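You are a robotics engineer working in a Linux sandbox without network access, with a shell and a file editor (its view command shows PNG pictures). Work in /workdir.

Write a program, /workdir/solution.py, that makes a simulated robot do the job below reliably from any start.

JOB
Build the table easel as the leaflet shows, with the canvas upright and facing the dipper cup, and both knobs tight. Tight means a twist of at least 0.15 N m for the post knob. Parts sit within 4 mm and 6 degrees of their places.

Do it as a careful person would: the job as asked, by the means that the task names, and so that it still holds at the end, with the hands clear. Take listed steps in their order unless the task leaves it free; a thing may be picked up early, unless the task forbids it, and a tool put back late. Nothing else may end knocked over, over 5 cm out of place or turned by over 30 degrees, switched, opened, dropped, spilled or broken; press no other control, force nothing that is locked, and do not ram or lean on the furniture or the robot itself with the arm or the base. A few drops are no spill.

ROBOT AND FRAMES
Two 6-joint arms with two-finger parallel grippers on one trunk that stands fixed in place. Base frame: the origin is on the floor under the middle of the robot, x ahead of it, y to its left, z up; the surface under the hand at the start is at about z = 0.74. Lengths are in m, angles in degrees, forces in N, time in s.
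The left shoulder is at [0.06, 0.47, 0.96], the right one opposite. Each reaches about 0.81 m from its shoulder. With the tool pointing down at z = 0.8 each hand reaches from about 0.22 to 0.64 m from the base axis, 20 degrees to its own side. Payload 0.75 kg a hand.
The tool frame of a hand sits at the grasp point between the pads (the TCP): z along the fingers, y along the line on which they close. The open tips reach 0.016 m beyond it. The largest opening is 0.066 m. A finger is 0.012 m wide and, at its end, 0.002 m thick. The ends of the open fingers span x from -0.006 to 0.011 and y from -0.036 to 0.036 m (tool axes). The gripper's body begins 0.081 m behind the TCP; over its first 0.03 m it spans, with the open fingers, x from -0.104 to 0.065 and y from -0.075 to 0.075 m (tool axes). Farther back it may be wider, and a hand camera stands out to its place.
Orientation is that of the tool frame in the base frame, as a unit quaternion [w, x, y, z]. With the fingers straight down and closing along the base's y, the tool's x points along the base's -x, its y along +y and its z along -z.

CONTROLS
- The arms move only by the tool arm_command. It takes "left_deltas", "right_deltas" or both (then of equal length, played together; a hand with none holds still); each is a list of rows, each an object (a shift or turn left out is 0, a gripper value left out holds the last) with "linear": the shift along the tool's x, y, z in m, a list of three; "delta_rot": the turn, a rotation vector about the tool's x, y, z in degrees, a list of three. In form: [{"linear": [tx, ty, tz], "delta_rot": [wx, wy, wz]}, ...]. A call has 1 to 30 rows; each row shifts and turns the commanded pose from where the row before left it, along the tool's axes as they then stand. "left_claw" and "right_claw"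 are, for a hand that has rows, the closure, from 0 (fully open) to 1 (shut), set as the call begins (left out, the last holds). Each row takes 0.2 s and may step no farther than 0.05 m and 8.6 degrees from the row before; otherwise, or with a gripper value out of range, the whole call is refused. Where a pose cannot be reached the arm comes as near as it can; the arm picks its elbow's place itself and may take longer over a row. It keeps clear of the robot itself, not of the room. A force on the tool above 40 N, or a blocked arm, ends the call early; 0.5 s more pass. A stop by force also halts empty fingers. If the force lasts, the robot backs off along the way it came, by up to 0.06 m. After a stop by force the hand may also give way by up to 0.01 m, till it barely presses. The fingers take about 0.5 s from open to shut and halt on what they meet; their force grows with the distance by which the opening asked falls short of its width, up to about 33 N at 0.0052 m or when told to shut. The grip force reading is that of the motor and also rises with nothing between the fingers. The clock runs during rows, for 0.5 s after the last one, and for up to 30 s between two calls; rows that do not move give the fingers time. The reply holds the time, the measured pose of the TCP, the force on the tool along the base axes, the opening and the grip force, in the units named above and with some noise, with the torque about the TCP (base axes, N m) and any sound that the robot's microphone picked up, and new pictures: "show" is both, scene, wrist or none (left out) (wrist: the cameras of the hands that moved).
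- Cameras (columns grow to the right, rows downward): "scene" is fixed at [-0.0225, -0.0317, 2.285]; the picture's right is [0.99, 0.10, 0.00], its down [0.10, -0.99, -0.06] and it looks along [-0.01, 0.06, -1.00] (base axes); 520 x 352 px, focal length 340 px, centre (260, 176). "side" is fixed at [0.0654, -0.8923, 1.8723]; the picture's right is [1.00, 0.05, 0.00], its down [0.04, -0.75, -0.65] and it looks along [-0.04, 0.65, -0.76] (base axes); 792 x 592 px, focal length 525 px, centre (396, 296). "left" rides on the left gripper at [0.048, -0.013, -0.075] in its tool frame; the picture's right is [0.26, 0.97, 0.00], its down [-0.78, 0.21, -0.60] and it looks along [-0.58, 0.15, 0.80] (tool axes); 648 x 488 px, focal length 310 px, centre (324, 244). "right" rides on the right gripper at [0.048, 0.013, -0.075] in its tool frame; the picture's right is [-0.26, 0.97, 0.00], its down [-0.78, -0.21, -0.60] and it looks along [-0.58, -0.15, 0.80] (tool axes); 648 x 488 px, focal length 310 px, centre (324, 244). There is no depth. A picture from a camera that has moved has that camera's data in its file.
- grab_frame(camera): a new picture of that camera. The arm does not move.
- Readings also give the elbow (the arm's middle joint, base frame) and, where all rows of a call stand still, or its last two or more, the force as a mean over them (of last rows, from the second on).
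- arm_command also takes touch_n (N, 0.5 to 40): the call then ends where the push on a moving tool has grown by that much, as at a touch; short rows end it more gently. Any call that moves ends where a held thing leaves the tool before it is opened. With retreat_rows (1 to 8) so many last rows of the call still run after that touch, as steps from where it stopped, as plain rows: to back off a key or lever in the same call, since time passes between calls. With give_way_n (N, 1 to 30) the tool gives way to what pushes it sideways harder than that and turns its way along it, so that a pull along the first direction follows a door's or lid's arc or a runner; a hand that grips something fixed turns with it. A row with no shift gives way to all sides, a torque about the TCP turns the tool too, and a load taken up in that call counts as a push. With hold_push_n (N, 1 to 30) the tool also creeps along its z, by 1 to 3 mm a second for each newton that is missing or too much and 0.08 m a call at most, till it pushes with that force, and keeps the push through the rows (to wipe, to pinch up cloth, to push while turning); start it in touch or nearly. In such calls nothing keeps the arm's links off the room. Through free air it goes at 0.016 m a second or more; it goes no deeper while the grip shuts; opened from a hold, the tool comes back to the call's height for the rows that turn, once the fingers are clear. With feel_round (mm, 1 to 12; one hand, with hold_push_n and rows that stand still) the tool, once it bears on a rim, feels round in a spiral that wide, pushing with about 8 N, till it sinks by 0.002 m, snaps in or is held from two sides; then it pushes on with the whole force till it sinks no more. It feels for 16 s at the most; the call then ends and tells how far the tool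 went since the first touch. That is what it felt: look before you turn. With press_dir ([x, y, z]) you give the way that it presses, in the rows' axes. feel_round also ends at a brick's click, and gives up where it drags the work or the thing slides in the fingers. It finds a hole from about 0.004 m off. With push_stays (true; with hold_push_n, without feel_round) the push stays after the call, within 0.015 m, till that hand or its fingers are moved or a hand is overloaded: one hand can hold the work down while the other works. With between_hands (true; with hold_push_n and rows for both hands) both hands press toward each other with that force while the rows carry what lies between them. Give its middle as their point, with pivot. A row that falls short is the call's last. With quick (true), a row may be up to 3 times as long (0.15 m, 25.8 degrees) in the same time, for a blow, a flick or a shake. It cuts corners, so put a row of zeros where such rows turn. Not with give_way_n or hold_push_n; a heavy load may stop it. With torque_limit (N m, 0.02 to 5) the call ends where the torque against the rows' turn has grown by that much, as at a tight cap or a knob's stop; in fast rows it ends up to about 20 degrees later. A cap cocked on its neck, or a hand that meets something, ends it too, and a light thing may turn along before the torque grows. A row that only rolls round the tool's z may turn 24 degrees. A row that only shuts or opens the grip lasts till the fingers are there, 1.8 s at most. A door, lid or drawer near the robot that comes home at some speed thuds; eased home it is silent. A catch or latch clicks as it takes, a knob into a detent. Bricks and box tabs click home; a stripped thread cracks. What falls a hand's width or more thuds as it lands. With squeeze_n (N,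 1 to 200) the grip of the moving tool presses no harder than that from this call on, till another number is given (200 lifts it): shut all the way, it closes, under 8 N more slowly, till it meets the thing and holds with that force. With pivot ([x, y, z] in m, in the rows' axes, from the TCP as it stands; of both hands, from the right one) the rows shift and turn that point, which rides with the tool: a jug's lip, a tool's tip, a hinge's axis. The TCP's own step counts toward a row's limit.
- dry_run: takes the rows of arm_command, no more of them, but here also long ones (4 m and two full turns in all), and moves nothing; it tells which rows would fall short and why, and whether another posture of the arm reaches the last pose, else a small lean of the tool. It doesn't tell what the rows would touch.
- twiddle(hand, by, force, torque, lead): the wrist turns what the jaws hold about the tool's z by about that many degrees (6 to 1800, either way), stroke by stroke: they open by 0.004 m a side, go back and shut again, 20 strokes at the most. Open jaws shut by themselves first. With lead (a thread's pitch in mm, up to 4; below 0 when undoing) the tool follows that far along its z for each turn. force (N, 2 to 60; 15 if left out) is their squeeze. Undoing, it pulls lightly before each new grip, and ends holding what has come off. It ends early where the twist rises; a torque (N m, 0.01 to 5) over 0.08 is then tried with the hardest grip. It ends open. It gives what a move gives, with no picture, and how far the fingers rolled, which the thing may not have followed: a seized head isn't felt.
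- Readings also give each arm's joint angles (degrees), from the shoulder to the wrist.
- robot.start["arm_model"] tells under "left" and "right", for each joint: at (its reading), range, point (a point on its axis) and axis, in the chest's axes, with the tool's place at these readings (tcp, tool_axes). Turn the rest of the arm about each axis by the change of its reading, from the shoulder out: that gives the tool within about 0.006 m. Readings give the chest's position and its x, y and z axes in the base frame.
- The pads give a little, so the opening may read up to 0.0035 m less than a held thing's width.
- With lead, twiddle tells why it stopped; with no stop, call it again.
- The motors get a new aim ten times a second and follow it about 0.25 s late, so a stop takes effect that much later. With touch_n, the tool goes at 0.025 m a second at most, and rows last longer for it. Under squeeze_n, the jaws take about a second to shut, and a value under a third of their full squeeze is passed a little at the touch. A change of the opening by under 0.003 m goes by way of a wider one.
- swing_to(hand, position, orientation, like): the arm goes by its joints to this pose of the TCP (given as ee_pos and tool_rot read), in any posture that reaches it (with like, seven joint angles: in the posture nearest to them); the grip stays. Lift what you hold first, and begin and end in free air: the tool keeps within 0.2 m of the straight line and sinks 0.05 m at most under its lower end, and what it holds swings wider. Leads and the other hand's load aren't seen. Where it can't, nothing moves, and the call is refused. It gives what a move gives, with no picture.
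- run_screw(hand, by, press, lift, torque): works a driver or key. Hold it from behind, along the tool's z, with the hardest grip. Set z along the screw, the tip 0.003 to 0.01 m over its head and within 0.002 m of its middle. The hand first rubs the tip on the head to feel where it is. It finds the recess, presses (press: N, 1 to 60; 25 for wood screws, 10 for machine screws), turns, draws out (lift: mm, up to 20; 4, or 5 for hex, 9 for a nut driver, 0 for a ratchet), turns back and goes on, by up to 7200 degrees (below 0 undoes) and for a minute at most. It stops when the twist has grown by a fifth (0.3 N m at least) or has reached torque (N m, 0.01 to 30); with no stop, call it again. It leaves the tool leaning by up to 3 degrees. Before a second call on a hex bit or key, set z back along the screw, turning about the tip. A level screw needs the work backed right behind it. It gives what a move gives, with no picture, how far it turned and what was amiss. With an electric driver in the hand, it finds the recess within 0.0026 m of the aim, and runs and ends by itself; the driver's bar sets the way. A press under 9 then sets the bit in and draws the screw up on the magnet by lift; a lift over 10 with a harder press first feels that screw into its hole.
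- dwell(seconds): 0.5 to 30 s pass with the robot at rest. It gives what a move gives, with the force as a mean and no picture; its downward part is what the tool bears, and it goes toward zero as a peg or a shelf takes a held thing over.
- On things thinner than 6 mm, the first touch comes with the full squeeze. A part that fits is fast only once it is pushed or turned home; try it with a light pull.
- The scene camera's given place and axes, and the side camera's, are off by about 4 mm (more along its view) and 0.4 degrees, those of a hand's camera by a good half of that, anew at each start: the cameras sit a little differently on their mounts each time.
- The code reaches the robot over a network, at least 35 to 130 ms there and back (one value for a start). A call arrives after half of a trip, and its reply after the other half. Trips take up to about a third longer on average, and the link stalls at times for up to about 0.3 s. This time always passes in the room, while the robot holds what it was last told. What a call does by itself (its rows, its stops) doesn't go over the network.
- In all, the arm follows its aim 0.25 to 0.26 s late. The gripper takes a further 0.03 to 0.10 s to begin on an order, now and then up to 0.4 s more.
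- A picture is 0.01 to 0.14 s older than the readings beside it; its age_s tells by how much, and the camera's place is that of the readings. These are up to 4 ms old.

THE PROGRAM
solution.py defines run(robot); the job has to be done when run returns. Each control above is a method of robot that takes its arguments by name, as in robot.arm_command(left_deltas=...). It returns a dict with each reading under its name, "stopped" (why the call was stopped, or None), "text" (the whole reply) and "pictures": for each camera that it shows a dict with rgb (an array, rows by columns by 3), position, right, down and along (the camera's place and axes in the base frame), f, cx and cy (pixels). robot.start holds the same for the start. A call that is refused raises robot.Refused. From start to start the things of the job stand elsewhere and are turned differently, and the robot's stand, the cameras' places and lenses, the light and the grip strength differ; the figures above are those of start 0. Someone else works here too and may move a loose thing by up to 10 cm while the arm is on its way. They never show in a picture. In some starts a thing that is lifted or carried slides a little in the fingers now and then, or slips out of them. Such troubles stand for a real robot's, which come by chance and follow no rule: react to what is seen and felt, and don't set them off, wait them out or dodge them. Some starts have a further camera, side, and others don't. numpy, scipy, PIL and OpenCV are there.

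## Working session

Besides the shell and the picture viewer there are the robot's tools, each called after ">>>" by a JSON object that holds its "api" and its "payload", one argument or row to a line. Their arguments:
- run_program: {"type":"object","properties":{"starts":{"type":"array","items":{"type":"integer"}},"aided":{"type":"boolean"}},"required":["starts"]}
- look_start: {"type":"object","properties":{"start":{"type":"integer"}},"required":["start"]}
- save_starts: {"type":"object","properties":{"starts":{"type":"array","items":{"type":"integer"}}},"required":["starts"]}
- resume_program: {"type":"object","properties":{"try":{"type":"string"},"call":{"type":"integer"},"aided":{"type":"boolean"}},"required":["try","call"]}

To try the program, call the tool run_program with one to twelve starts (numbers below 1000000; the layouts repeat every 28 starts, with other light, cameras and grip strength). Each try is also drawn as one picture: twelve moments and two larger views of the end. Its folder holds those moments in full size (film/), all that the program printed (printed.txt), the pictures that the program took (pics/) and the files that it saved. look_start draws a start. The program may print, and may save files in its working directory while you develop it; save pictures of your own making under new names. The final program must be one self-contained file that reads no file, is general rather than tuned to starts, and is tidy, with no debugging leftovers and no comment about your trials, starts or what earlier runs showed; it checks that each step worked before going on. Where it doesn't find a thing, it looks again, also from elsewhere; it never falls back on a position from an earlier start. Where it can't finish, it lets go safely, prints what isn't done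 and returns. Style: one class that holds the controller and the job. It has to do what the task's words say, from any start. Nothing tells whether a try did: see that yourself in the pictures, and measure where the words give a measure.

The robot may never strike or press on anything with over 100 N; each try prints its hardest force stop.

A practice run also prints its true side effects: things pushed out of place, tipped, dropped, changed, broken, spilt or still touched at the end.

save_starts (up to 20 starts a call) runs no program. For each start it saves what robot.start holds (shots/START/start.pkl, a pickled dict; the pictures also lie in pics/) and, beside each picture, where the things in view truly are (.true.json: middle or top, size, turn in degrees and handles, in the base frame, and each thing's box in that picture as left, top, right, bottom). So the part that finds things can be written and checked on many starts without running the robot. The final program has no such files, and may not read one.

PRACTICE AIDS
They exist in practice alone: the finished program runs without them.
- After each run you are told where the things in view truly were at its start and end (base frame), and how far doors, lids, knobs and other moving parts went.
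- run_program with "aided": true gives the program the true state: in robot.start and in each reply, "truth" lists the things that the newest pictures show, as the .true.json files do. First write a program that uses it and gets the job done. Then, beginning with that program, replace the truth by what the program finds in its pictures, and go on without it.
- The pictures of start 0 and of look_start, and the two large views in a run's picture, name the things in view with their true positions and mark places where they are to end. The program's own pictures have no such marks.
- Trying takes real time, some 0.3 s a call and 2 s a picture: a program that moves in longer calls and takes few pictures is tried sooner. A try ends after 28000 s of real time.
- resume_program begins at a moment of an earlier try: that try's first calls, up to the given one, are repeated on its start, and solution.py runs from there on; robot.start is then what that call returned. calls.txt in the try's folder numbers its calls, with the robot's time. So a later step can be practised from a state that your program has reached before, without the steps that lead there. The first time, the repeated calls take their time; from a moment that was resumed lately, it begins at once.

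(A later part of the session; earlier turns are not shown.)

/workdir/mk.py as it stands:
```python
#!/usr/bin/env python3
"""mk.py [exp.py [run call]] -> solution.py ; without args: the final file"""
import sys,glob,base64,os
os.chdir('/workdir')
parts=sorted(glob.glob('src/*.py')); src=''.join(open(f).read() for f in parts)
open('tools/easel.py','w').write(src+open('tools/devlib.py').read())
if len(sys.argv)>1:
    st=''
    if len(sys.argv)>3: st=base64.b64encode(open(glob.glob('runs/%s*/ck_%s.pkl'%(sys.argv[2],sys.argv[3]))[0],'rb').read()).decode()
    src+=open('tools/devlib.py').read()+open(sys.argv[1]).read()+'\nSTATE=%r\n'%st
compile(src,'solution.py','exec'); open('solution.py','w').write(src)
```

>>> {"api": "run_program", "payload": {
  "starts": [237,238,239,240,242,250,235,236,241,244,245,246],
  "aided": true
}}

```text
start 237: the program ran to its end; ended at 1522 s after 896 calls; force stops 0; side effects: none; picture: runs/045_start237/film.png
truly, at the start (base frame, m): easel foot middle [0.462, -0.001, 0.759], turned 82.0 degrees; easel post middle [0.527, 0.264, 0.851], turned -61.0 degrees; square collar middle [0.33, 0.412, 0.753], turned 0.0 degrees; easel post middle [0.561, 0.203, 0.851], turned -61.0 degrees; square collar middle [0.378, 0.242, 0.753], turned 64.0 degrees; grooved ledge middle [0.265, 0.271, 0.748], turned -53.0 degrees; landscape canvas middle [0.463, -0.255, 0.791], turned -72.0 degrees; clamp bar middle [0.317, -0.225, 0.748], turned -106.0 degrees; head rail middle [0.224, 0.014, 0.746], turned -94.0 degrees; dipper cup middle [0.325, 0.028, 0.754], turned 24.0 degrees; post knob middle [0.32, 0.102, 0.748], turned -109.0 degrees; post knob middle [0.198, -0.256, 0.748], turned 137.0 degrees; canvas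 rest middle [0.463, -0.255, 0.748], turned -72.0 degrees; leaflet middle [0.687, -0.144, 0.873], turned -86.0 degrees; post holder middle [0.544, 0.234, 0.753], turned -61.0 degrees
truly, at the end (base frame, m): easel foot middle [0.349, 0.0, 0.759], turned -90.0 degrees; easel post middle [0.372, 0.08, 0.855], turned 178.0 degrees; square collar middle [0.37, -0.08, 0.791], turned -1.0 degrees; easel post middle [0.37, -0.081, 0.855], turned 178.0 degrees; square collar middle [0.372, 0.08, 0.791], turned 180.0 degrees; grooved ledge middle [0.361, 0.0, 0.812], turned -90.0 degrees; landscape canvas middle [0.371, -0.001, 0.86], turned -90.0 degrees; clamp bar middle [0.371, -0.001, 0.909], turned 90.0 degrees; head rail middle [0.371, -0.001, 0.942], turned 90.0 degrees; dipper cup middle [0.305, 0.001, 0.766], turned -74.0 degrees; post knob middle [0.372, 0.08, 0.956], turned 56.0 degrees; post knob middle [0.37, -0.081, 0.956], turned 114.0 degrees; manikin forearm middle [0.395, -0.56, 0.784], turned -90.0 degrees
The easel is built.

start 238: the program ran to its end; ended at 1353 s after 767 calls; force stops 0; side effects: none; picture: runs/045_start238/film.png
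truly, at the start (base frame, m): easel foot middle [0.45, 0.067, 0.759], turned -80.0 degrees; easel post middle [0.633, 0.292, 0.851], turned -100.0 degrees; square collar middle [0.512, 0.467, 0.753], turned -133.0 degrees; easel post middle [0.62, 0.224, 0.851], turned -100.0 degrees; square collar middle [0.27, 0.19, 0.753], turned -23.0 degrees; grooved ledge middle [0.376, 0.397, 0.748], turned -67.0 degrees; landscape canvas middle [0.486, -0.14, 0.791], turned -100.0 degrees; clamp bar middle [0.429, -0.271, 0.748], turned -160.0 degrees; head rail middle [0.297, 0.02, 0.746], turned -83.0 degrees; dipper cup middle [0.405, -0.108, 0.754], turned -67.0 degrees; post knob middle [0.37, -0.182, 0.748], turned 177.0 degrees; post knob middle [0.582, 0.02, 0.748], turned 133.0 degrees; post holder middle [0.627, 0.258, 0.753], turned -100.0 degrees; canvas rest middle [0.486, -0.14, 0.748], turned -100.0 degrees
truly, at the end (base frame, m): easel foot middle [0.35, 0.003, 0.759], turned -89.0 degrees; easel post middle [0.371, 0.084, 0.855], turned 180.0 degrees; square collar middle [0.371, 0.084, 0.791], turned -179.0 degrees; easel post middle [0.373, -0.076, 0.855], turned 179.0 degrees; square collar middle [0.373, -0.077, 0.791], turned 91.0 degrees; grooved ledge middle [0.362, 0.003, 0.812], turned -89.0 degrees; landscape canvas middle [0.372, 0.004, 0.86], turned -89.0 degrees; clamp bar middle [0.372, 0.004, 0.909], turned -89.0 degrees; head rail middle [0.372, 0.004, 0.942], turned 91.0 degrees; dipper cup middle [0.307, 0.002, 0.766], turned -157.0 degrees; post knob middle [0.373, -0.076, 0.956], turned 82.0 degrees; manikin forearm middle [0.445, -0.51, 0.784], turned -90.0 degrees
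Looking again: the clamp slipped out of the fingers.
The easel is built.

start 239: the program ran to its end; ended at 1413 s after 818 calls; force stops 0; side effects: none; picture: runs/045_start239/film.png
truly, at the start (base frame, m): easel foot middle [0.457, 0.0, 0.759], turned 176.0 degrees; easel post middle [0.525, 0.3, 0.851], turned -91.0 degrees; square collar middle [0.492, 0.135, 0.753], turned 175.0 degrees; easel post middle [0.524, 0.23, 0.851], turned -91.0 degrees; square collar middle [0.222, 0.359, 0.753], turned 155.0 degrees; grooved ledge middle [0.253, 0.218, 0.748], turned 68.0 degrees; landscape canvas middle [0.509, -0.238, 0.791], turned -65.0 degrees; clamp bar middle [0.318, -0.227, 0.748], turned -89.0 degrees; head rail middle [0.214, -0.148, 0.746], turned 82.0 degrees; dipper cup middle [0.378, 0.281, 0.754], turned -116.0 degrees; post knob middle [0.458, -0.131, 0.748], turned 123.0 degrees; post knob middle [0.233, 0.048, 0.748], turned 152.0 degrees; canvas rest middle [0.509, -0.238, 0.748], turned -65.0 degrees; leaflet middle [0.694, -0.174, 0.873], turned -87.0 degrees; post holder middle [0.525, 0.265, 0.753], turned -91.0 degrees
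truly, at the end (base frame, m): easel foot middle [0.343, 0.001, 0.759], turned -91.0 degrees; easel post middle [0.366, 0.081, 0.855], turned -91.0 degrees; square collar middle [0.364, -0.079, 0.791], turned -91.0 degrees; easel post middle [0.364, -0.079, 0.855], turned 178.0 degrees; square collar middle [0.366, 0.081, 0.791], turned -1.0 degrees; grooved ledge middle [0.355, 0.001, 0.812], turned -91.0 degrees; landscape canvas middle [0.365, 0.001, 0.86], turned -91.0 degrees; clamp bar middle [0.365, 0.001, 0.909], turned 89.0 degrees; head rail middle [0.365, 0.001, 0.942], turned -90.0 degrees; dipper cup middle [0.299, 0.002, 0.766], turned 133.0 degrees; post knob middle [0.364, -0.079, 0.956], turned -62.0 degrees; post knob middle [0.366, 0.081, 0.956], turned 57.0 degrees; manikin forearm middle [0.395, -0.56, 0.784], turned -90.0 degrees
Looking again: the rail is not where it was.
The easel is built.

start 240: the program ran to its end; ended at 1546 s after 874 calls; force stops 0; side effects: none; picture: runs/045_start240/film.png
truly, at the start (base frame, m): easel foot middle [0.559, -0.024, 0.759], turned -5.0 degrees; easel post middle [0.532, 0.31, 0.851], turned -71.0 degrees; square collar middle [0.375, 0.089, 0.753], turned -55.0 degrees; easel post middle [0.555, 0.243, 0.851], turned -71.0 degrees; square collar middle [0.702, 0.157, 0.753], turned -133.0 degrees; grooved ledge middle [0.394, 0.289, 0.748], turned 70.0 degrees; landscape canvas middle [0.602, -0.282, 0.791], turned -82.0 degrees; clamp bar middle [0.396, -0.247, 0.748], turned -94.0 degrees; head rail middle [0.328, -0.234, 0.746], turned -78.0 degrees; dipper cup middle [0.311, 0.034, 0.754], turned -6.0 degrees; post knob middle [0.48, 0.099, 0.748], turned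 -84.0 degrees; post knob middle [0.369, -0.07, 0.748], turned 162.0 degrees; post holder middle [0.544, 0.276, 0.753], turned -71.0 degrees; canvas rest middle [0.602, -0.282, 0.748], turned -82.0 degrees
truly, at the end (base frame, m): easel foot middle [0.36, -0.004, 0.759], turned -89.0 degrees; easel post middle [0.381, 0.077, 0.855], turned -180.0 degrees; square collar middle [0.383, -0.084, 0.791], turned 91.0 degrees; easel post middle [0.383, -0.084, 0.855], turned 179.0 degrees; square collar middle [0.381, 0.076, 0.791], turned -89.0 degrees; grooved ledge middle [0.372, -0.004, 0.812], turned -89.0 degrees; landscape canvas middle [0.382, -0.004, 0.86], turned -90.0 degrees; clamp bar middle [0.382, -0.004, 0.909], turned -89.0 degrees; head rail middle [0.382, -0.003, 0.942], turned 91.0 degrees; dipper cup middle [0.316, -0.005, 0.766], turned -21.0 degrees; post knob middle [0.381, 0.077, 0.956], turned -2.0 degrees; post knob middle [0.383, -0.084, 0.956], turned -28.0 degrees
The easel is built.

start 242: the program ran to its end; ended at 1447 s after 856 calls; force stops 0; side effects: none; picture: runs/045_start242/film.png
truly, at the start (base frame, m): easel foot middle [0.391, 0.105, 0.759], turned -86.0 degrees; easel post middle [0.5, 0.353, 0.851], turned -99.0 degrees; square collar middle [0.23, 0.245, 0.753], turned 45.0 degrees; easel post middle [0.489, 0.284, 0.851], turned -99.0 degrees; square collar middle [0.31, 0.257, 0.753], turned 145.0 degrees; grooved ledge middle [0.344, 0.45, 0.748], turned -96.0 degrees; landscape canvas middle [0.493, -0.181, 0.791], turned -100.0 degrees; clamp bar middle [0.362, -0.157, 0.748], turned 84.0 degrees; head rail middle [0.221, 0.016, 0.746], turned 91.0 degrees; dipper cup middle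 [0.555, 0.101, 0.754], turned 40.0 degrees; post knob middle [0.53, -0.038, 0.748], turned 116.0 degrees; post knob middle [0.417, -0.155, 0.748], turned -178.0 degrees; canvas rest middle [0.493, -0.181, 0.748], turned -100.0 degrees; post holder middle [0.494, 0.319, 0.753], turned -99.0 degrees; leaflet middle [0.721, -0.068, 0.873], turned -90.0 degrees
truly, at the end (base frame, m): easel foot middle [0.348, 0.015, 0.759], turned -88.0 degrees; easel post middle [0.372, -0.064, 0.855], turned -90.0 degrees; square collar middle [0.372, -0.064, 0.791], turned -178.0 degrees; easel post middle [0.368, 0.095, 0.855], turned -89.0 degrees; square collar middle [0.368, 0.096, 0.791], turned 92.0 degrees; grooved ledge middle [0.36, 0.015, 0.812], turned -88.0 degrees; landscape canvas middle [0.37, 0.016, 0.86], turned -89.0 degrees; clamp bar middle [0.37, 0.016, 0.909], turned 92.0 degrees; head rail middle [0.37, 0.016, 0.942], turned 92.0 degrees; dipper cup middle [0.304, 0.014, 0.766], turned 128.0 degrees; post knob middle [0.368, 0.095, 0.956], turned -1.0 degrees; post knob middle [0.372, -0.064, 0.956], turned 77.0 degrees; manikin forearm middle [0.395, -0.51, 0.784], turned -90.0 degrees; manikin forearm middle [0.395, -0.57, 0.784], turned -90.0 degrees; manikin shin middle [0.465, -0.51, 0.786], turned -90.0 degrees; manikin foot middle [0.289, -0.548, 0.75], turned -98.0 degrees
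Looking again: the clamp is not where it was.
The easel is built.

start 250: the program ran to its end; ended at 1341 s after 801 calls; force stops 0; side effects: none; picture: runs/045_start250/film.png
truly, at the start (base frame, m): easel foot middle [0.462, -0.033, 0.759], turned 88.0 degrees; easel post middle [0.649, 0.161, 0.851], turned -118.0 degrees; square collar middle [0.52, 0.2, 0.753], turned 32.0 degrees; easel post middle [0.616, 0.099, 0.851], turned -118.0 degrees; square collar middle [0.596, 0.363, 0.753], turned 140.0 degrees; grooved ledge middle [0.351, 0.272, 0.748], turned 82.0 degrees; landscape canvas middle [0.605, -0.343, 0.791], turned -99.0 degrees; clamp bar middle [0.422, -0.336, 0.748], turned -103.0 degrees; head rail middle [0.338, -0.098, 0.746], turned -90.0 degrees; dipper cup middle [0.428, 0.12, 0.754], turned -13.0 degrees; post knob middle [0.601, -0.184, 0.748], turned -55.0 degrees; post knob middle [0.443, -0.187, 0.748], turned 150.0 degrees; canvas rest middle [0.605, -0.343, 0.748], turned -99.0 degrees; post holder middle [0.632, 0.13, 0.753], turned -118.0 degrees; leaflet middle [0.773, -0.183, 0.873], turned -91.0 degrees
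truly, at the end (base frame, m): easel foot middle [0.355, 0.005, 0.759], turned -89.0 degrees; easel post middle [0.378, -0.074, 0.855], turned 180.0 degrees; square collar middle [0.378, -0.074, 0.791], turned 91.0 degrees; easel post middle [0.376, 0.085, 0.855], turned 180.0 degrees; square collar middle [0.376, 0.086, 0.791], turned 91.0 degrees; grooved ledge middle [0.367, 0.006, 0.812], turned -89.0 degrees; landscape canvas middle [0.377, 0.006, 0.86], turned -89.0 degrees; clamp bar middle [0.377, 0.006, 0.909], turned -89.0 degrees; head rail middle [0.377, 0.006, 0.942], turned 91.0 degrees; dipper cup middle [0.311, 0.005, 0.766], turned -101.0 degrees; post knob middle [0.375, 0.085, 0.956], turned 117.0 degrees; post knob middle [0.378, -0.074, 0.956], turned 148.0 degrees
Looking again: the knob is not where it was.
The easel is built.

start 235: the program ran to its end; ended at 1673 s after 988 calls; force stops 0; side effects: none; picture: runs/045_start235/film.png
truly, at the start (base frame, m): easel foot middle [0.472, -0.072, 0.759], turned -77.0 degrees; easel post middle [0.525, 0.175, 0.851], turned -80.0 degrees; square collar middle [0.313, 0.165, 0.753], turned 73.0 degrees; easel post middle [0.537, 0.106, 0.851], turned -80.0 degrees; square collar middle [0.649, 0.189, 0.753], turned -99.0 degrees; grooved ledge middle [0.227, 0.201, 0.748], turned -82.0 degrees; landscape canvas middle [0.546, -0.331, 0.791], turned -93.0 degrees; clamp bar middle [0.326, -0.489, 0.748], turned -162.0 degrees; head rail middle [0.207, -0.297, 0.746], turned -91.0 degrees; dipper cup middle [0.248, -0.094, 0.754], turned -48.0 degrees; post knob middle [0.309, -0.327, 0.748], turned 84.0 degrees; post knob middle [0.376, -0.311, 0.748], turned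 -171.0 degrees; canvas rest middle [0.546, -0.331, 0.748], turned -93.0 degrees; post holder middle [0.531, 0.14, 0.753], turned -80.0 degrees; leaflet middle [0.704, -0.312, 0.873], turned -88.0 degrees
truly, at the end (base frame, m): easel foot middle [0.338, -0.001, 0.759], turned -89.0 degrees; easel post middle [0.359, 0.079, 0.855], turned 180.0 degrees; square collar middle [0.36, -0.081, 0.791], turned -179.0 degrees; easel post middle [0.36, -0.081, 0.855], turned 179.0 degrees; square collar middle [0.358, 0.079, 0.791], turned 1.0 degrees; grooved ledge middle [0.349, -0.001, 0.812], turned -89.0 degrees; landscape canvas middle [0.359, 0.0, 0.86], turned -89.0 degrees; clamp bar middle [0.359, -0.001, 0.909], turned 90.0 degrees; head rail middle [0.36, -0.001, 0.942], turned -89.0 degrees; dipper cup middle [0.293, -0.002, 0.766], turned 36.0 degrees; post knob middle [0.36, -0.081, 0.956], turned 72.0 degrees; post knob middle [0.358, 0.079, 0.956], turned 87.0 degrees; long frame moulding middle [0.37, 0.49, 0.751], turned -2.0 degrees
Looking again: the foot is not where it was.
The easel is built.

start 236: the program ran to its end; ended at 1583 s after 909 calls; force stops 0; side effects: none; picture: runs/045_start236/film.png
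truly, at the start (base frame, m): easel foot middle [0.447, 0.123, 0.759], turned 174.0 degrees; easel post middle [0.467, 0.343, 0.851], turned -55.0 degrees; square collar middle [0.313, 0.338, 0.753], turned -18.0 degrees; easel post middle [0.506, 0.285, 0.851], turned -55.0 degrees; square collar middle [0.393, 0.436, 0.753], turned 111.0 degrees; grooved ledge middle [0.232, 0.274, 0.748], turned -105.0 degrees; landscape canvas middle [0.474, -0.196, 0.791], turned -107.0 degrees; clamp bar middle [0.321, -0.178, 0.748], turned 125.0 degrees; head rail middle [0.192, -0.243, 0.746], turned 98.0 degrees; dipper cup middle [0.432, -0.04, 0.754], turned 141.0 degrees; post knob middle [0.265, 0.067, 0.748], turned 24.0 degrees; post knob middle [0.497, -0.079, 0.748], turned 165.0 degrees; canvas rest middle [0.474, -0.196, 0.748], turned -107.0 degrees; leaflet middle [0.661, -0.253, 0.873], turned -86.0 degrees; post holder middle [0.487, 0.314, 0.753], turned -55.0 degrees
truly, at the end (base frame, m): easel foot middle [0.334, 0.003, 0.759], turned -92.0 degrees; easel post middle [0.358, 0.082, 0.855], turned 178.0 degrees; square collar middle [0.354, -0.077, 0.791], turned -92.0 degrees; easel post middle [0.354, -0.077, 0.855], turned 177.0 degrees; square collar middle [0.359, 0.082, 0.791], turned -92.0 degrees; grooved ledge middle [0.346, 0.003, 0.812], turned -92.0 degrees; landscape canvas middle [0.356, 0.003, 0.86], turned -92.0 degrees; clamp bar middle [0.356, 0.002, 0.909], turned -92.0 degrees; head rail middle [0.356, 0.003, 0.942], turned 89.0 degrees; dipper cup middle [0.29, 0.005, 0.766], turned -60.0 degrees; post knob middle [0.358, 0.082, 0.956], turned 9.0 degrees; post knob middle [0.353, -0.077, 0.956], turned 77.0 degrees; manikin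 forearm middle [0.395, -0.56, 0.784], turned -90.0 degrees
Looking again: the knob is not where it was.
The easel is built.

start 241: the program ran to its end; ended at 1456 s after 848 calls; force stops 0; side effects: none; picture: runs/045_start241/film.png
truly, at the start (base frame, m): easel foot middle [0.44, -0.035, 0.759], turned 88.0 degrees; easel post middle [0.435, 0.262, 0.851], turned -79.0 degrees; square collar middle [0.235, 0.022, 0.753], turned -173.0 degrees; easel post middle [0.448, 0.193, 0.851], turned -79.0 degrees; square collar middle [0.248, 0.127, 0.753], turned -123.0 degrees; grooved ledge middle [0.232, 0.274, 0.748], turned 104.0 degrees; landscape canvas middle [0.482, -0.301, 0.791], turned -100.0 degrees; clamp bar middle [0.281, -0.255, 0.748], turned -107.0 degrees; head rail middle [0.399, -0.329, 0.746], turned 97.0 degrees; dipper cup middle [0.314, -0.067, 0.754], turned -4.0 degrees; post knob middle [0.256, -0.044, 0.748], turned -39.0 degrees; post knob middle [0.517, -0.186, 0.748], turned 90.0 degrees; post holder middle [0.441, 0.227, 0.753], turned -79.0 degrees; canvas rest middle [0.482, -0.301, 0.748], turned -100.0 degrees
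truly, at the end (base frame, m): easel foot middle [0.334, 0.002, 0.759], turned -86.0 degrees; easel post middle [0.35, 0.083, 0.855], turned -176.0 degrees; square collar middle [0.362, -0.076, 0.791], turned -86.0 degrees; easel post middle [0.362, -0.076, 0.855], turned -177.0 degrees; square collar middle [0.35, 0.084, 0.791], turned 5.0 degrees; grooved ledge middle [0.346, 0.003, 0.812], turned -86.0 degrees; landscape canvas middle [0.356, 0.004, 0.86], turned -86.0 degrees; clamp bar middle [0.356, 0.004, 0.909], turned 94.0 degrees; head rail middle [0.356, 0.004, 0.942], turned 95.0 degrees; dipper cup middle [0.29, -0.001, 0.766], turned -12.0 degrees; post knob middle [0.35, 0.083, 0.956], turned -152.0 degrees; post knob middle [0.362, -0.076, 0.956], turned -11.0 degrees
! REFUSED 386 swing_to it found no way there; nothing moved [4.457453039725914, -62.36701291029136, 0.0, 94.29
The easel is built.

start 244: the program ran to its end; ended at 1498 s after 860 calls; force stops 0; side effects: none; picture: runs/045_start244/film.png
truly, at the start (base frame, m): easel foot middle [0.5, 0.099, 0.759], turned -85.0 degrees; easel post middle [0.562, 0.389, 0.851], turned -82.0 degrees; square collar middle [0.327, 0.15, 0.753], turned -12.0 degrees; easel post middle [0.572, 0.319, 0.851], turned -82.0 degrees; square collar middle [0.705, 0.44, 0.753], turned -144.0 degrees; grooved ledge middle [0.438, 0.358, 0.748], turned 91.0 degrees; landscape canvas middle [0.564, -0.103, 0.791], turned -94.0 degrees; clamp bar middle [0.641, 0.059, 0.748], turned 87.0 degrees; head rail middle [0.634, -0.18, 0.746], turned -89.0 degrees; dipper cup middle [0.468, -0.084, 0.754], turned -134.0 degrees; post knob middle [0.344, 0.04, 0.748], turned -132.0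 degrees; post knob middle [0.459, -0.225, 0.748], turned -78.0 degrees; post holder middle [0.567, 0.354, 0.753], turned -82.0 degrees; canvas rest middle [0.564, -0.103, 0.748], turned -94.0 degrees
truly, at the end (base frame, m): easel foot middle [0.346, -0.001, 0.759], turned -91.0 degrees; easel post middle [0.37, 0.079, 0.855], turned 178.0 degrees; square collar middle [0.366, -0.081, 0.791], turned 89.0 degrees; easel post middle [0.367, -0.081, 0.855], turned 177.0 degrees; square collar middle [0.37, 0.079, 0.791], turned 179.0 degrees; grooved ledge middle [0.358, -0.001, 0.812], turned -91.0 degrees; landscape canvas middle [0.368, -0.001, 0.86], turned -91.0 degrees; clamp bar middle [0.368, -0.001, 0.909], turned 89.0 degrees; head rail middle [0.368, -0.002, 0.942], turned 89.0 degrees; dipper cup middle [0.302, 0.0, 0.766], turned 119.0 degrees; post knob middle [0.37, 0.079, 0.956], turned 26.0 degrees; post knob middle [0.366, -0.081, 0.956], turned 9.0 degrees
The easel is built.

start 245: the program ran to its end; ended at 1310 s after 747 calls; force stops 0; side effects: none; picture: runs/045_start245/film.png
truly, at the start (base frame, m): easel foot middle [0.371, 0.032, 0.759], turned 75.0 degrees; easel post middle [0.537, 0.275, 0.851], turned -90.0 degrees; square collar middle [0.542, 0.079, 0.753], turned 71.0 degrees; easel post middle [0.537, 0.205, 0.851], turned -90.0 degrees; square collar middle [0.227, 0.094, 0.753], turned -179.0 degrees; grooved ledge middle [0.391, 0.331, 0.748], turned -73.0 degrees; landscape canvas middle [0.399, -0.208, 0.791], turned -78.0 degrees; clamp bar middle [0.292, -0.23, 0.748], turned -87.0 degrees; head rail middle [0.237, -0.136, 0.746], turned -92.0 degrees; dipper cup middle [0.281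, 0.25, 0.754], turned -98.0 degrees; post knob middle [0.525, -0.245, 0.748], turned -177.0 degrees; post knob middle [0.564, -0.131, 0.748], turned 26.0 degrees; canvas rest middle [0.399, -0.208, 0.748], turned -78.0 degrees; leaflet middle [0.705, -0.217, 0.873], turned -93.0 degrees; post holder middle [0.537, 0.24, 0.753], turned -90.0 degrees
truly, at the end (base frame, m): easel foot middle [0.347, 0.001, 0.759], turned -88.0 degrees; easel post middle [0.367, 0.081, 0.855], turned -178.0 degrees; square collar middle [0.371, -0.078, 0.791], turned 92.0 degrees; easel post middle [0.372, -0.078, 0.855], turned -180.0 degrees; grooved ledge middle [0.359, 0.001, 0.812], turned -88.0 degrees; landscape canvas middle [0.369, 0.002, 0.86], turned -89.0 degrees; clamp bar middle [0.369, 0.002, 0.909], turned 92.0 degrees; head rail middle [0.369, 0.002, 0.942], turned -88.0 degrees; dipper cup middle [0.303, 0.0, 0.766], turned 73.0 degrees; post knob middle [0.371, -0.078, 0.956], turned -73.0 degrees; post knob middle [0.366, 0.081, 0.956], turned 176.0 degrees
The easel is built.

start 246: the program ran to its end; ended at 1413 s after 818 calls; force stops 0; side effects: none; picture: runs/045_start246/film.png
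truly, at the start (base frame, m): easel foot middle [0.475, 0.129, 0.759], turned 179.0 degrees; easel post middle [0.691, 0.273, 0.851], turned -80.0 degrees; square collar middle [0.572, 0.341, 0.753], turned -49.0 degrees; easel post middle [0.704, 0.205, 0.851], turned -80.0 degrees; square collar middle [0.605, 0.257, 0.753], turned -124.0 degrees; grooved ledge middle [0.405, 0.37, 0.748], turned -83.0 degrees; landscape canvas middle [0.477, -0.051, 0.791], turned -92.0 degrees; clamp bar middle [0.392, -0.097, 0.748], turned -96.0 degrees; head rail middle [0.297, -0.163, 0.746], turned -81.0 degrees; dipper cup middle [0.314, 0.304, 0.754], turned -69.0 degrees; post knob middle [0.626, -0.061, 0.748], turned -141.0 degrees; canvas rest middle [0.477, -0.051, 0.748], turned -92.0 degrees
truly, at the end (base frame, m): easel foot middle [0.343, 0.008, 0.759], turned -91.0 degrees; easel post middle [0.364, -0.072, 0.855], turned 179.0 degrees; square collar middle [0.366, 0.088, 0.791], turned -91.0 degrees; easel post middle [0.366, 0.087, 0.855], turned 178.0 degrees; square collar middle [0.364, -0.073, 0.791], turned -1.0 degrees; grooved ledge middle [0.355, 0.008, 0.812], turned -91.0 degrees; landscape canvas middle [0.365, 0.007, 0.86], turned -90.0 degrees; clamp bar middle [0.365, 0.008, 0.909], turned -91.0 degrees; head rail middle [0.366, 0.008, 0.942], turned 90.0 degrees; dipper cup middle [0.298, 0.009, 0.766], turned 3.0 degrees; post knob middle [0.366, 0.087, 0.956], turned -125.0 degrees; post knob middle [0.364, -0.072, 0.956], turned 41.0 degrees
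The easel is built.
```

View /workdir/runs/045_start238/film.png

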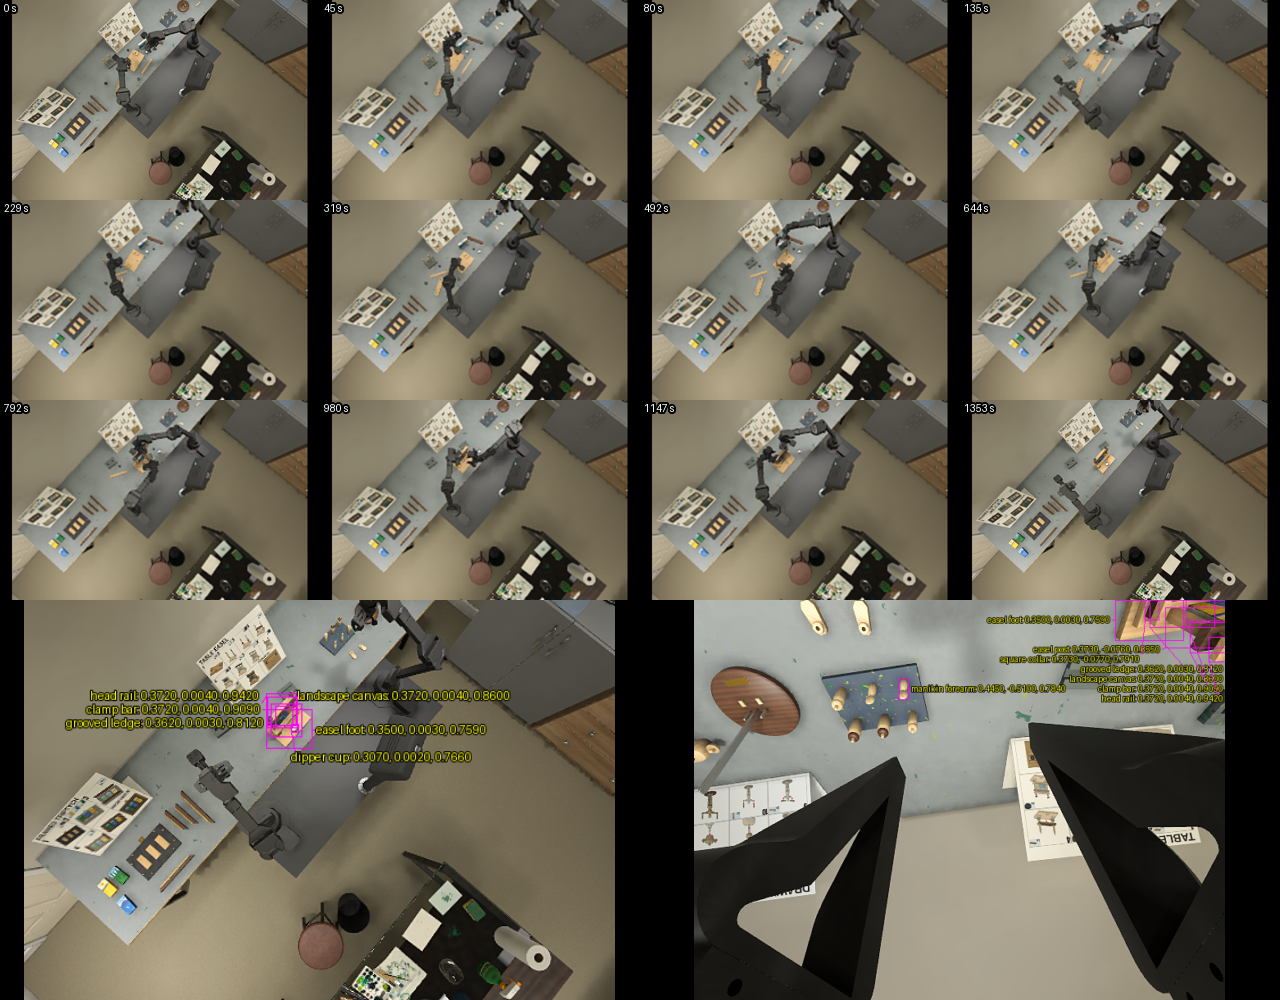

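```bash
cd /workdir; grep -c " ok " /tmp/bg.out; grep -v " ok " /tmp/bg.out; ls runs/045_start238 | grep -v ck_; tail -25 runs/045_start238/log.txt | cut -c1-200
```

```text
165
6 13 FAIL RuntimeError('the collar cannot be reached') ['collar'] ['persist', 'advance'] 265 collar>[690. -59.] rail>[ 315. -246.] cpu 19
16 13 FAIL RuntimeError('the collar cannot be reached') ['collar'] ['persist', 'advance'] 251 collar>[712.  65.] cpu 7
23 14 FAIL RuntimeError('the collar cannot be reached') ['collar'] ['persist', 'advance'] 222 clamp>[294. 109.] foot>[381.  65.] collar>[800. 291.] cpu 9
calls.txt
dbg_105.jpg
dbg_122.jpg
dbg_129.jpg
dbg_150.jpg
dbg_158.jpg
dbg_177.jpg
dbg_185.jpg
dbg_201.jpg
dbg_204.jpg
dbg_217.jpg
dbg_220.jpg
dbg_225.jpg
dbg_229.jpg
dbg_236.jpg
dbg_249.jpg
dbg_252.jpg
dbg_258.jpg
dbg_262.jpg
dbg_272.jpg
dbg_286.jpg
dbg_289.jpg
dbg_292.jpg
dbg_300.jpg
dbg_309.jpg
dbg_323.jpg
dbg_326.jpg
dbg_332.jpg
dbg_340.jpg
dbg_348.jpg
dbg_365.jpg
dbg_368.jpg
dbg_374.jpg
dbg_381.jpg
dbg_391.jpg
dbg_404.jpg
dbg_407.jpg
dbg_413.jpg
dbg_416.jpg
dbg_424.jpg
dbg_448.jpg
dbg_463.jpg
dbg_466.jpg
dbg_469.jpg
dbg_473.jpg
dbg_482.jpg
dbg_497.jpg
dbg_500.jpg
dbg_506.jpg
dbg_510.jpg
dbg_519.jpg
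dbg_533.jpg
dbg_536.jpg
dbg_540.jpg
dbg_619.jpg
dbg_628.jpg
dbg_643.jpg
dbg_646.jpg
dbg_651.jpg
dbg_728.jpg
dbg_737.jpg
dbg_750.jpg
dbg_753.jpg
dbg_756.jpg
dbg_759.jpg
film
film.png
log.txt
pics
printed.txt
solution.py
trace.pkl
[728 1292s] calib 29 med 1.3 max 3.0 [3.  0.3]
[728 1292s] CK step cup rss 262 cpu 73
[728 1292s] take cup right cost 14 tilt 30 [ 299. -200.  740.] final
[737 1305s]   locate cup [-1.7  0.2  0.2  1.2] sup 0.71/52 err 3/3
[741 1314s]   settled in 2 [-1.   0.   0.1]
[742 1316s]   grip 36.6 33.3 [-0.4  0.2 -0.2  0.3 -0.3 -0.1]
[750 1327s]   foot 0.1 -0.4 0.5 0.2 -0.1 -0.1 | foot 0.80/157 post 0.66/7 post 0.65/13 knob 0.00/0 cup 0.77/50 
[750 1327s]   foot 0.1 -0.1 -0.0 -0.0 0.0 -0.0 | foot 0.80/157 post 0.66/7 post 0.66/13 knob 0.00/0 cup 0.81/49 
[750 1327s]   hold [-0.2  0.7  0.9  1.3 -0.3  0. ] 2
[753 1331s]   foot 0.0 -0.3 0.1 -0.2 -0.0 -0.2 | foot 0.74/104 post 0.70/7 post 0.67/13 knob 0.00/0 cup 0.87/65 
[753 1331s]   foot -0.0 -0.0 0.0 -0.0 -0.0 -0.0 | foot 0.76/104 post 0.69/7 post 0.67/13 knob 0.00/0 cup 0.83/65 
[753 1331s]   hold [ 0.3 -0.7 -0.2 -1.5  0.9 -0. ] 2
[754 1334s]   settled in 1 [ 0.4 -0.3 -0.6  0.4 -0.3 -0.5  0.4 -0.3 -0.6  0.4 -0.3 -0.5]
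[755 1337s]   h 0.8 [ 0.4 -1.  -0.2] [-1.7, -1.7, 4.5]
[756 1338s]   foot 0.1 -0.4 0.1 -0.1 0.1 -0.1 | foot 0.81/87 post 0.71/7 post 0.68/13 knob 0.00/0 cup 0.91/45 
[756 1338s]   foot 0.0 0.0 0.1 -0.1 -0.0 -0.1 | foot 0.80/87 post 0.73/7 post 0.68/13 knob 0.00/0 cup 0.91/45 
[756 1338s]   hold [-0.3 -0.2  0.   0.1 -0.5 -0. ] 2
[756 1338s]   h 0.8 [ 0.6 -0.6 -0.6] [-0.9, -0.7, 6.0]
[756 1338s]   LOWER cup True
[759 1343s]   foot -0.2 0.9 0.0 0.4 -0.0 0.3 | foot 0.86/134 post 0.68/9 post 0.67/12 cup 0.88/87 SEAT 0.1 0.3 0.5 -0.1 0.4 0.7
[759 1343s] calib 31 med 1.3 max 2.9 [1.8 1.3]
[759 1343s] CK withdraw cpu 77
The easel is built.
[767 1353s] CK end cpu 77
real 1676 s cpu 77
```

```bash
cd /workdir; ./st 045_start238 619 728; cp view/a.png view/b.png; grep -n -i "knob\|wind\|stroke" runs/045_start238/log.txt | cut -c1-220 | tail -32
```

```text
267:[554 960s]   wind 300 0.00 23.9 1 tz 0.02
269:[561 980s]   wind 300 0.00 24.3 1 tz 0.03
271:[567 997s]   wind 300 0.00 24.0 1 tz 0.03
273:[574 1016s]   wind 300 0.00 24.2 1 tz 0.03
275:[596 1045s]   wind 301 0.08 24.4 17 tz 0.06
277:[616 1075s]   wind 95 0.26 24.3 13 tz 0.21
278:[619 1079s]   foot 0.3 0.2 1.1 -0.3 -0.5 -0.1 | foot 0.51/5 post 0.73/16 post 0.58/19 knob 0.84/113 SEAT -0.0 -0.2 0.2 0.0 -0.1 0.0
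279:[619 1079s] CK step knob rss 262 cpu 69
280:[619 1079s] take knob right cost 9 tilt 0 [ 369. -180.  741.] final
281:[628 1090s]   locate knob [ 0.5  0.6 -0.1  3.3] sup 0.75/53 err 3/5
284:[643 1119s]   foot -0.9 -0.4 -0.2 -0.0 0.1 0.2 | foot 0.79/51 post 0.72/12 post 0.56/5 knob 0.00/0 knob 0.91/58 
285:[643 1119s]   foot 0.1 0.1 -0.1 0.0 0.0 0.0 | foot 0.78/51 post 0.77/13 post 0.58/5 knob 0.00/0 knob 0.90/58 
287:[646 1123s]   foot 0.3 0.0 0.3 0.0 -0.0 0.1 | foot 0.69/50 post 0.50/10 post 0.62/6 knob 0.00/0 knob 0.86/60 
288:[646 1123s]   foot 0.0 0.0 0.1 0.0 -0.0 0.0 | foot 0.69/50 post 0.52/11 post 0.62/6 knob 0.00/0 knob 0.86/60 
292:[651 1134s]   foot 0.1 0.1 -0.0 -0.1 0.0 -0.0 | foot 0.57/51 post 0.63/5 post 0.60/6 knob 0.00/0 knob 0.83/56 
293:[651 1134s]   foot 0.1 -0.1 0.1 -0.0 -0.0 0.0 | foot 0.57/51 post 0.62/4 post 0.61/6 knob 0.00/0 knob 0.83/56 
296:[651 1134s]   LOWER knob True
297:[652 1141s]   wind 300 0.00 24.5 1 tz 0.00
299:[660 1163s]   wind 300 0.00 24.5 1 tz 0.03
301:[666 1180s]   wind 300 0.00 24.6 1 tz 0.01
303:[674 1202s]   wind 300 0.00 24.4 1 tz 0.03
305:[680 1219s]   wind 300 0.00 24.6 1 tz 0.00
307:[686 1236s]   wind 300 0.00 24.5 1 tz 0.04
309:[708 1264s]   wind 306 0.05 24.5 17 tz -0.03
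311:[725 1287s]   wind 78 0.23 24.1 12 tz 0.21
312:[728 1292s]   foot 0.0 0.3 -0.2 0.0 -0.1 -0.3 | foot 0.90/56 post 0.01/0 post 0.00/0 knob 0.85/111 SEAT 0.0 -0.1 0.2 0.1 0.1 0.3
319:[750 1327s]   foot 0.1 -0.4 0.5 0.2 -0.1 -0.1 | foot 0.80/157 post 0.66/7 post 0.65/13 knob 0.00/0 cup 0.77/50 
320:[750 1327s]   foot 0.1 -0.1 -0.0 -0.0 0.0 -0.0 | foot 0.80/157 post 0.66/7 post 0.66/13 knob 0.00/0 cup 0.81/49 
322:[753 1331s]   foot 0.0 -0.3 0.1 -0.2 -0.0 -0.2 | foot 0.74/104 post 0.70/7 post 0.67/13 knob 0.00/0 cup 0.87/65 
323:[753 1331s]   foot -0.0 -0.0 0.0 -0.0 -0.0 -0.0 | foot 0.76/104 post 0.69/7 post 0.67/13 knob 0.00/0 cup 0.83/65 
327:[756 1338s]   foot 0.1 -0.4 0.1 -0.1 0.1 -0.1 | foot 0.81/87 post 0.71/7 post 0.68/13 knob 0.00/0 cup 0.91/45 
328:[756 1338s]   foot 0.0 0.0 0.1 -0.1 -0.0 -0.1 | foot 0.80/87 post 0.73/7 post 0.68/13 knob 0.00/0 cup 0.91/45 
```

View /workdir/view/b.png

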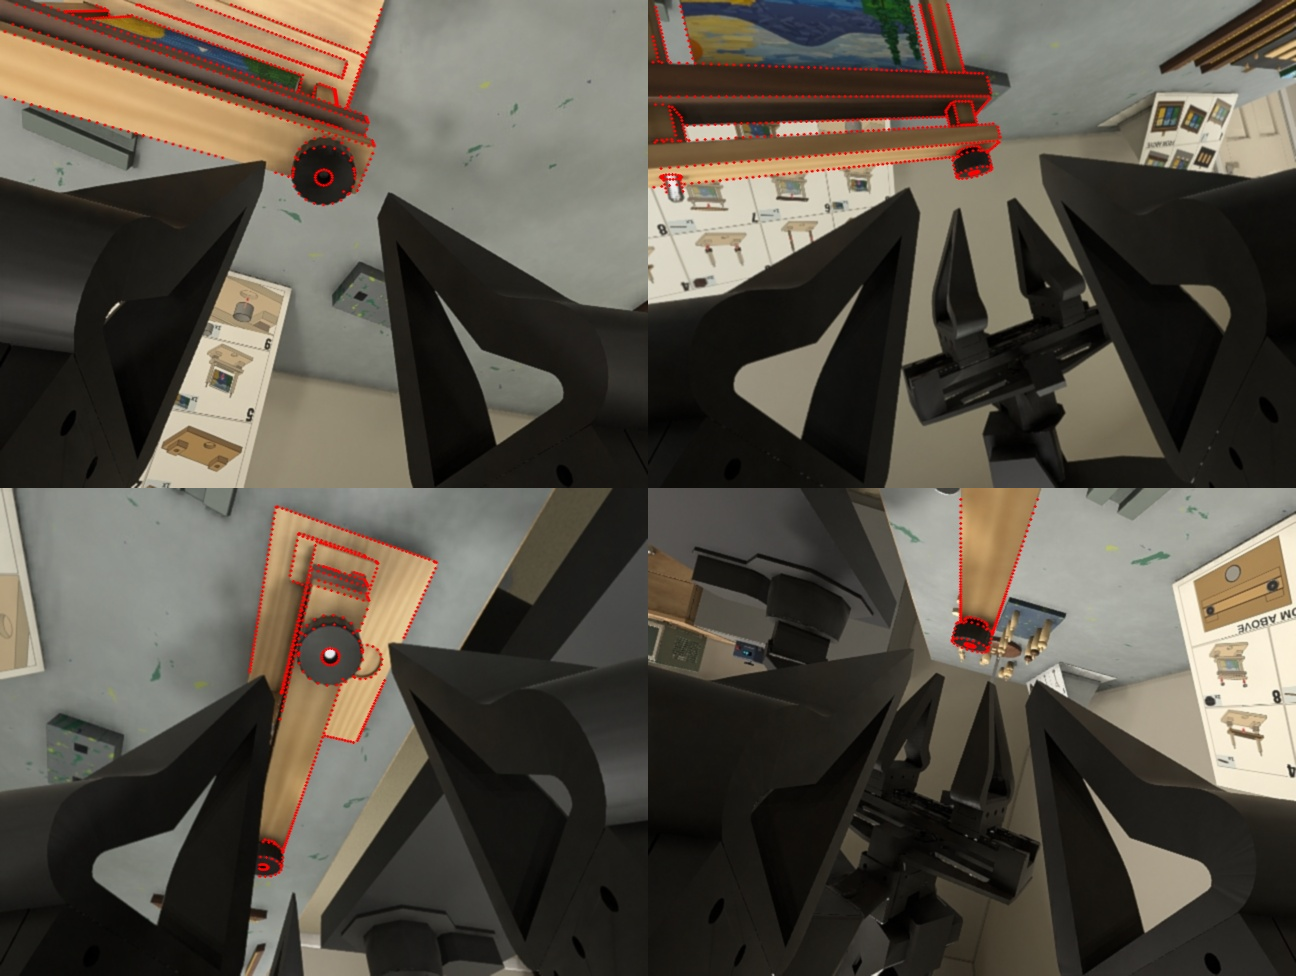

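```bash
cd /workdir; ./mk.py; wc solution.py; python3 -m pyflakes solution.py 2>&1 | head; head -30 solution.py; tail -8 solution.py; grep -n "open(\|pickle\|truth" solution.py; cp solution.py /tmp/solution_046.py
```

```text
  2137  12665 105658 solution.py
python3.13: No module named pyflakes
"""Builds the table easel with two arms, guided by the two hand cameras.

Lengths are in millimetres and angles in degrees; a pose is a 4 x 4 matrix.
"""
import contextlib
import functools
import itertools
import operator
from types import SimpleNamespace as Record

import cv2
import numpy as np
from scipy.linalg import block_diag
from scipy.optimize import least_squares
from scipy.spatial.distance import cdist
from scipy.spatial.transform import Rotation

TABLE = 740.0
X, Y, Z = 0, 1, 2
first, second = operator.itemgetter(0), operator.itemgetter(1)


# ---------------------------------------------------------------- poses

def turn(axis, degrees):
    """Rotations about a coordinate axis, one for each angle given."""
    angle = np.radians(np.asarray(degrees, float))
    i, j = (axis + 1) % 3, (axis + 2) % 3
    pose = np.zeros(angle.shape + (4, 4))
    pose[..., axis, axis] = pose[..., 3, 3] = 1
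            print(f"Stopped: {trouble}.")
        self.withdraw()
        missing = [step.kind for step in self.steps if not step.part]
        print(f"Not done: {', '.join(missing)}." if missing else "The easel is built.")


def run(robot):
    EaselBuilder(robot).run()
```

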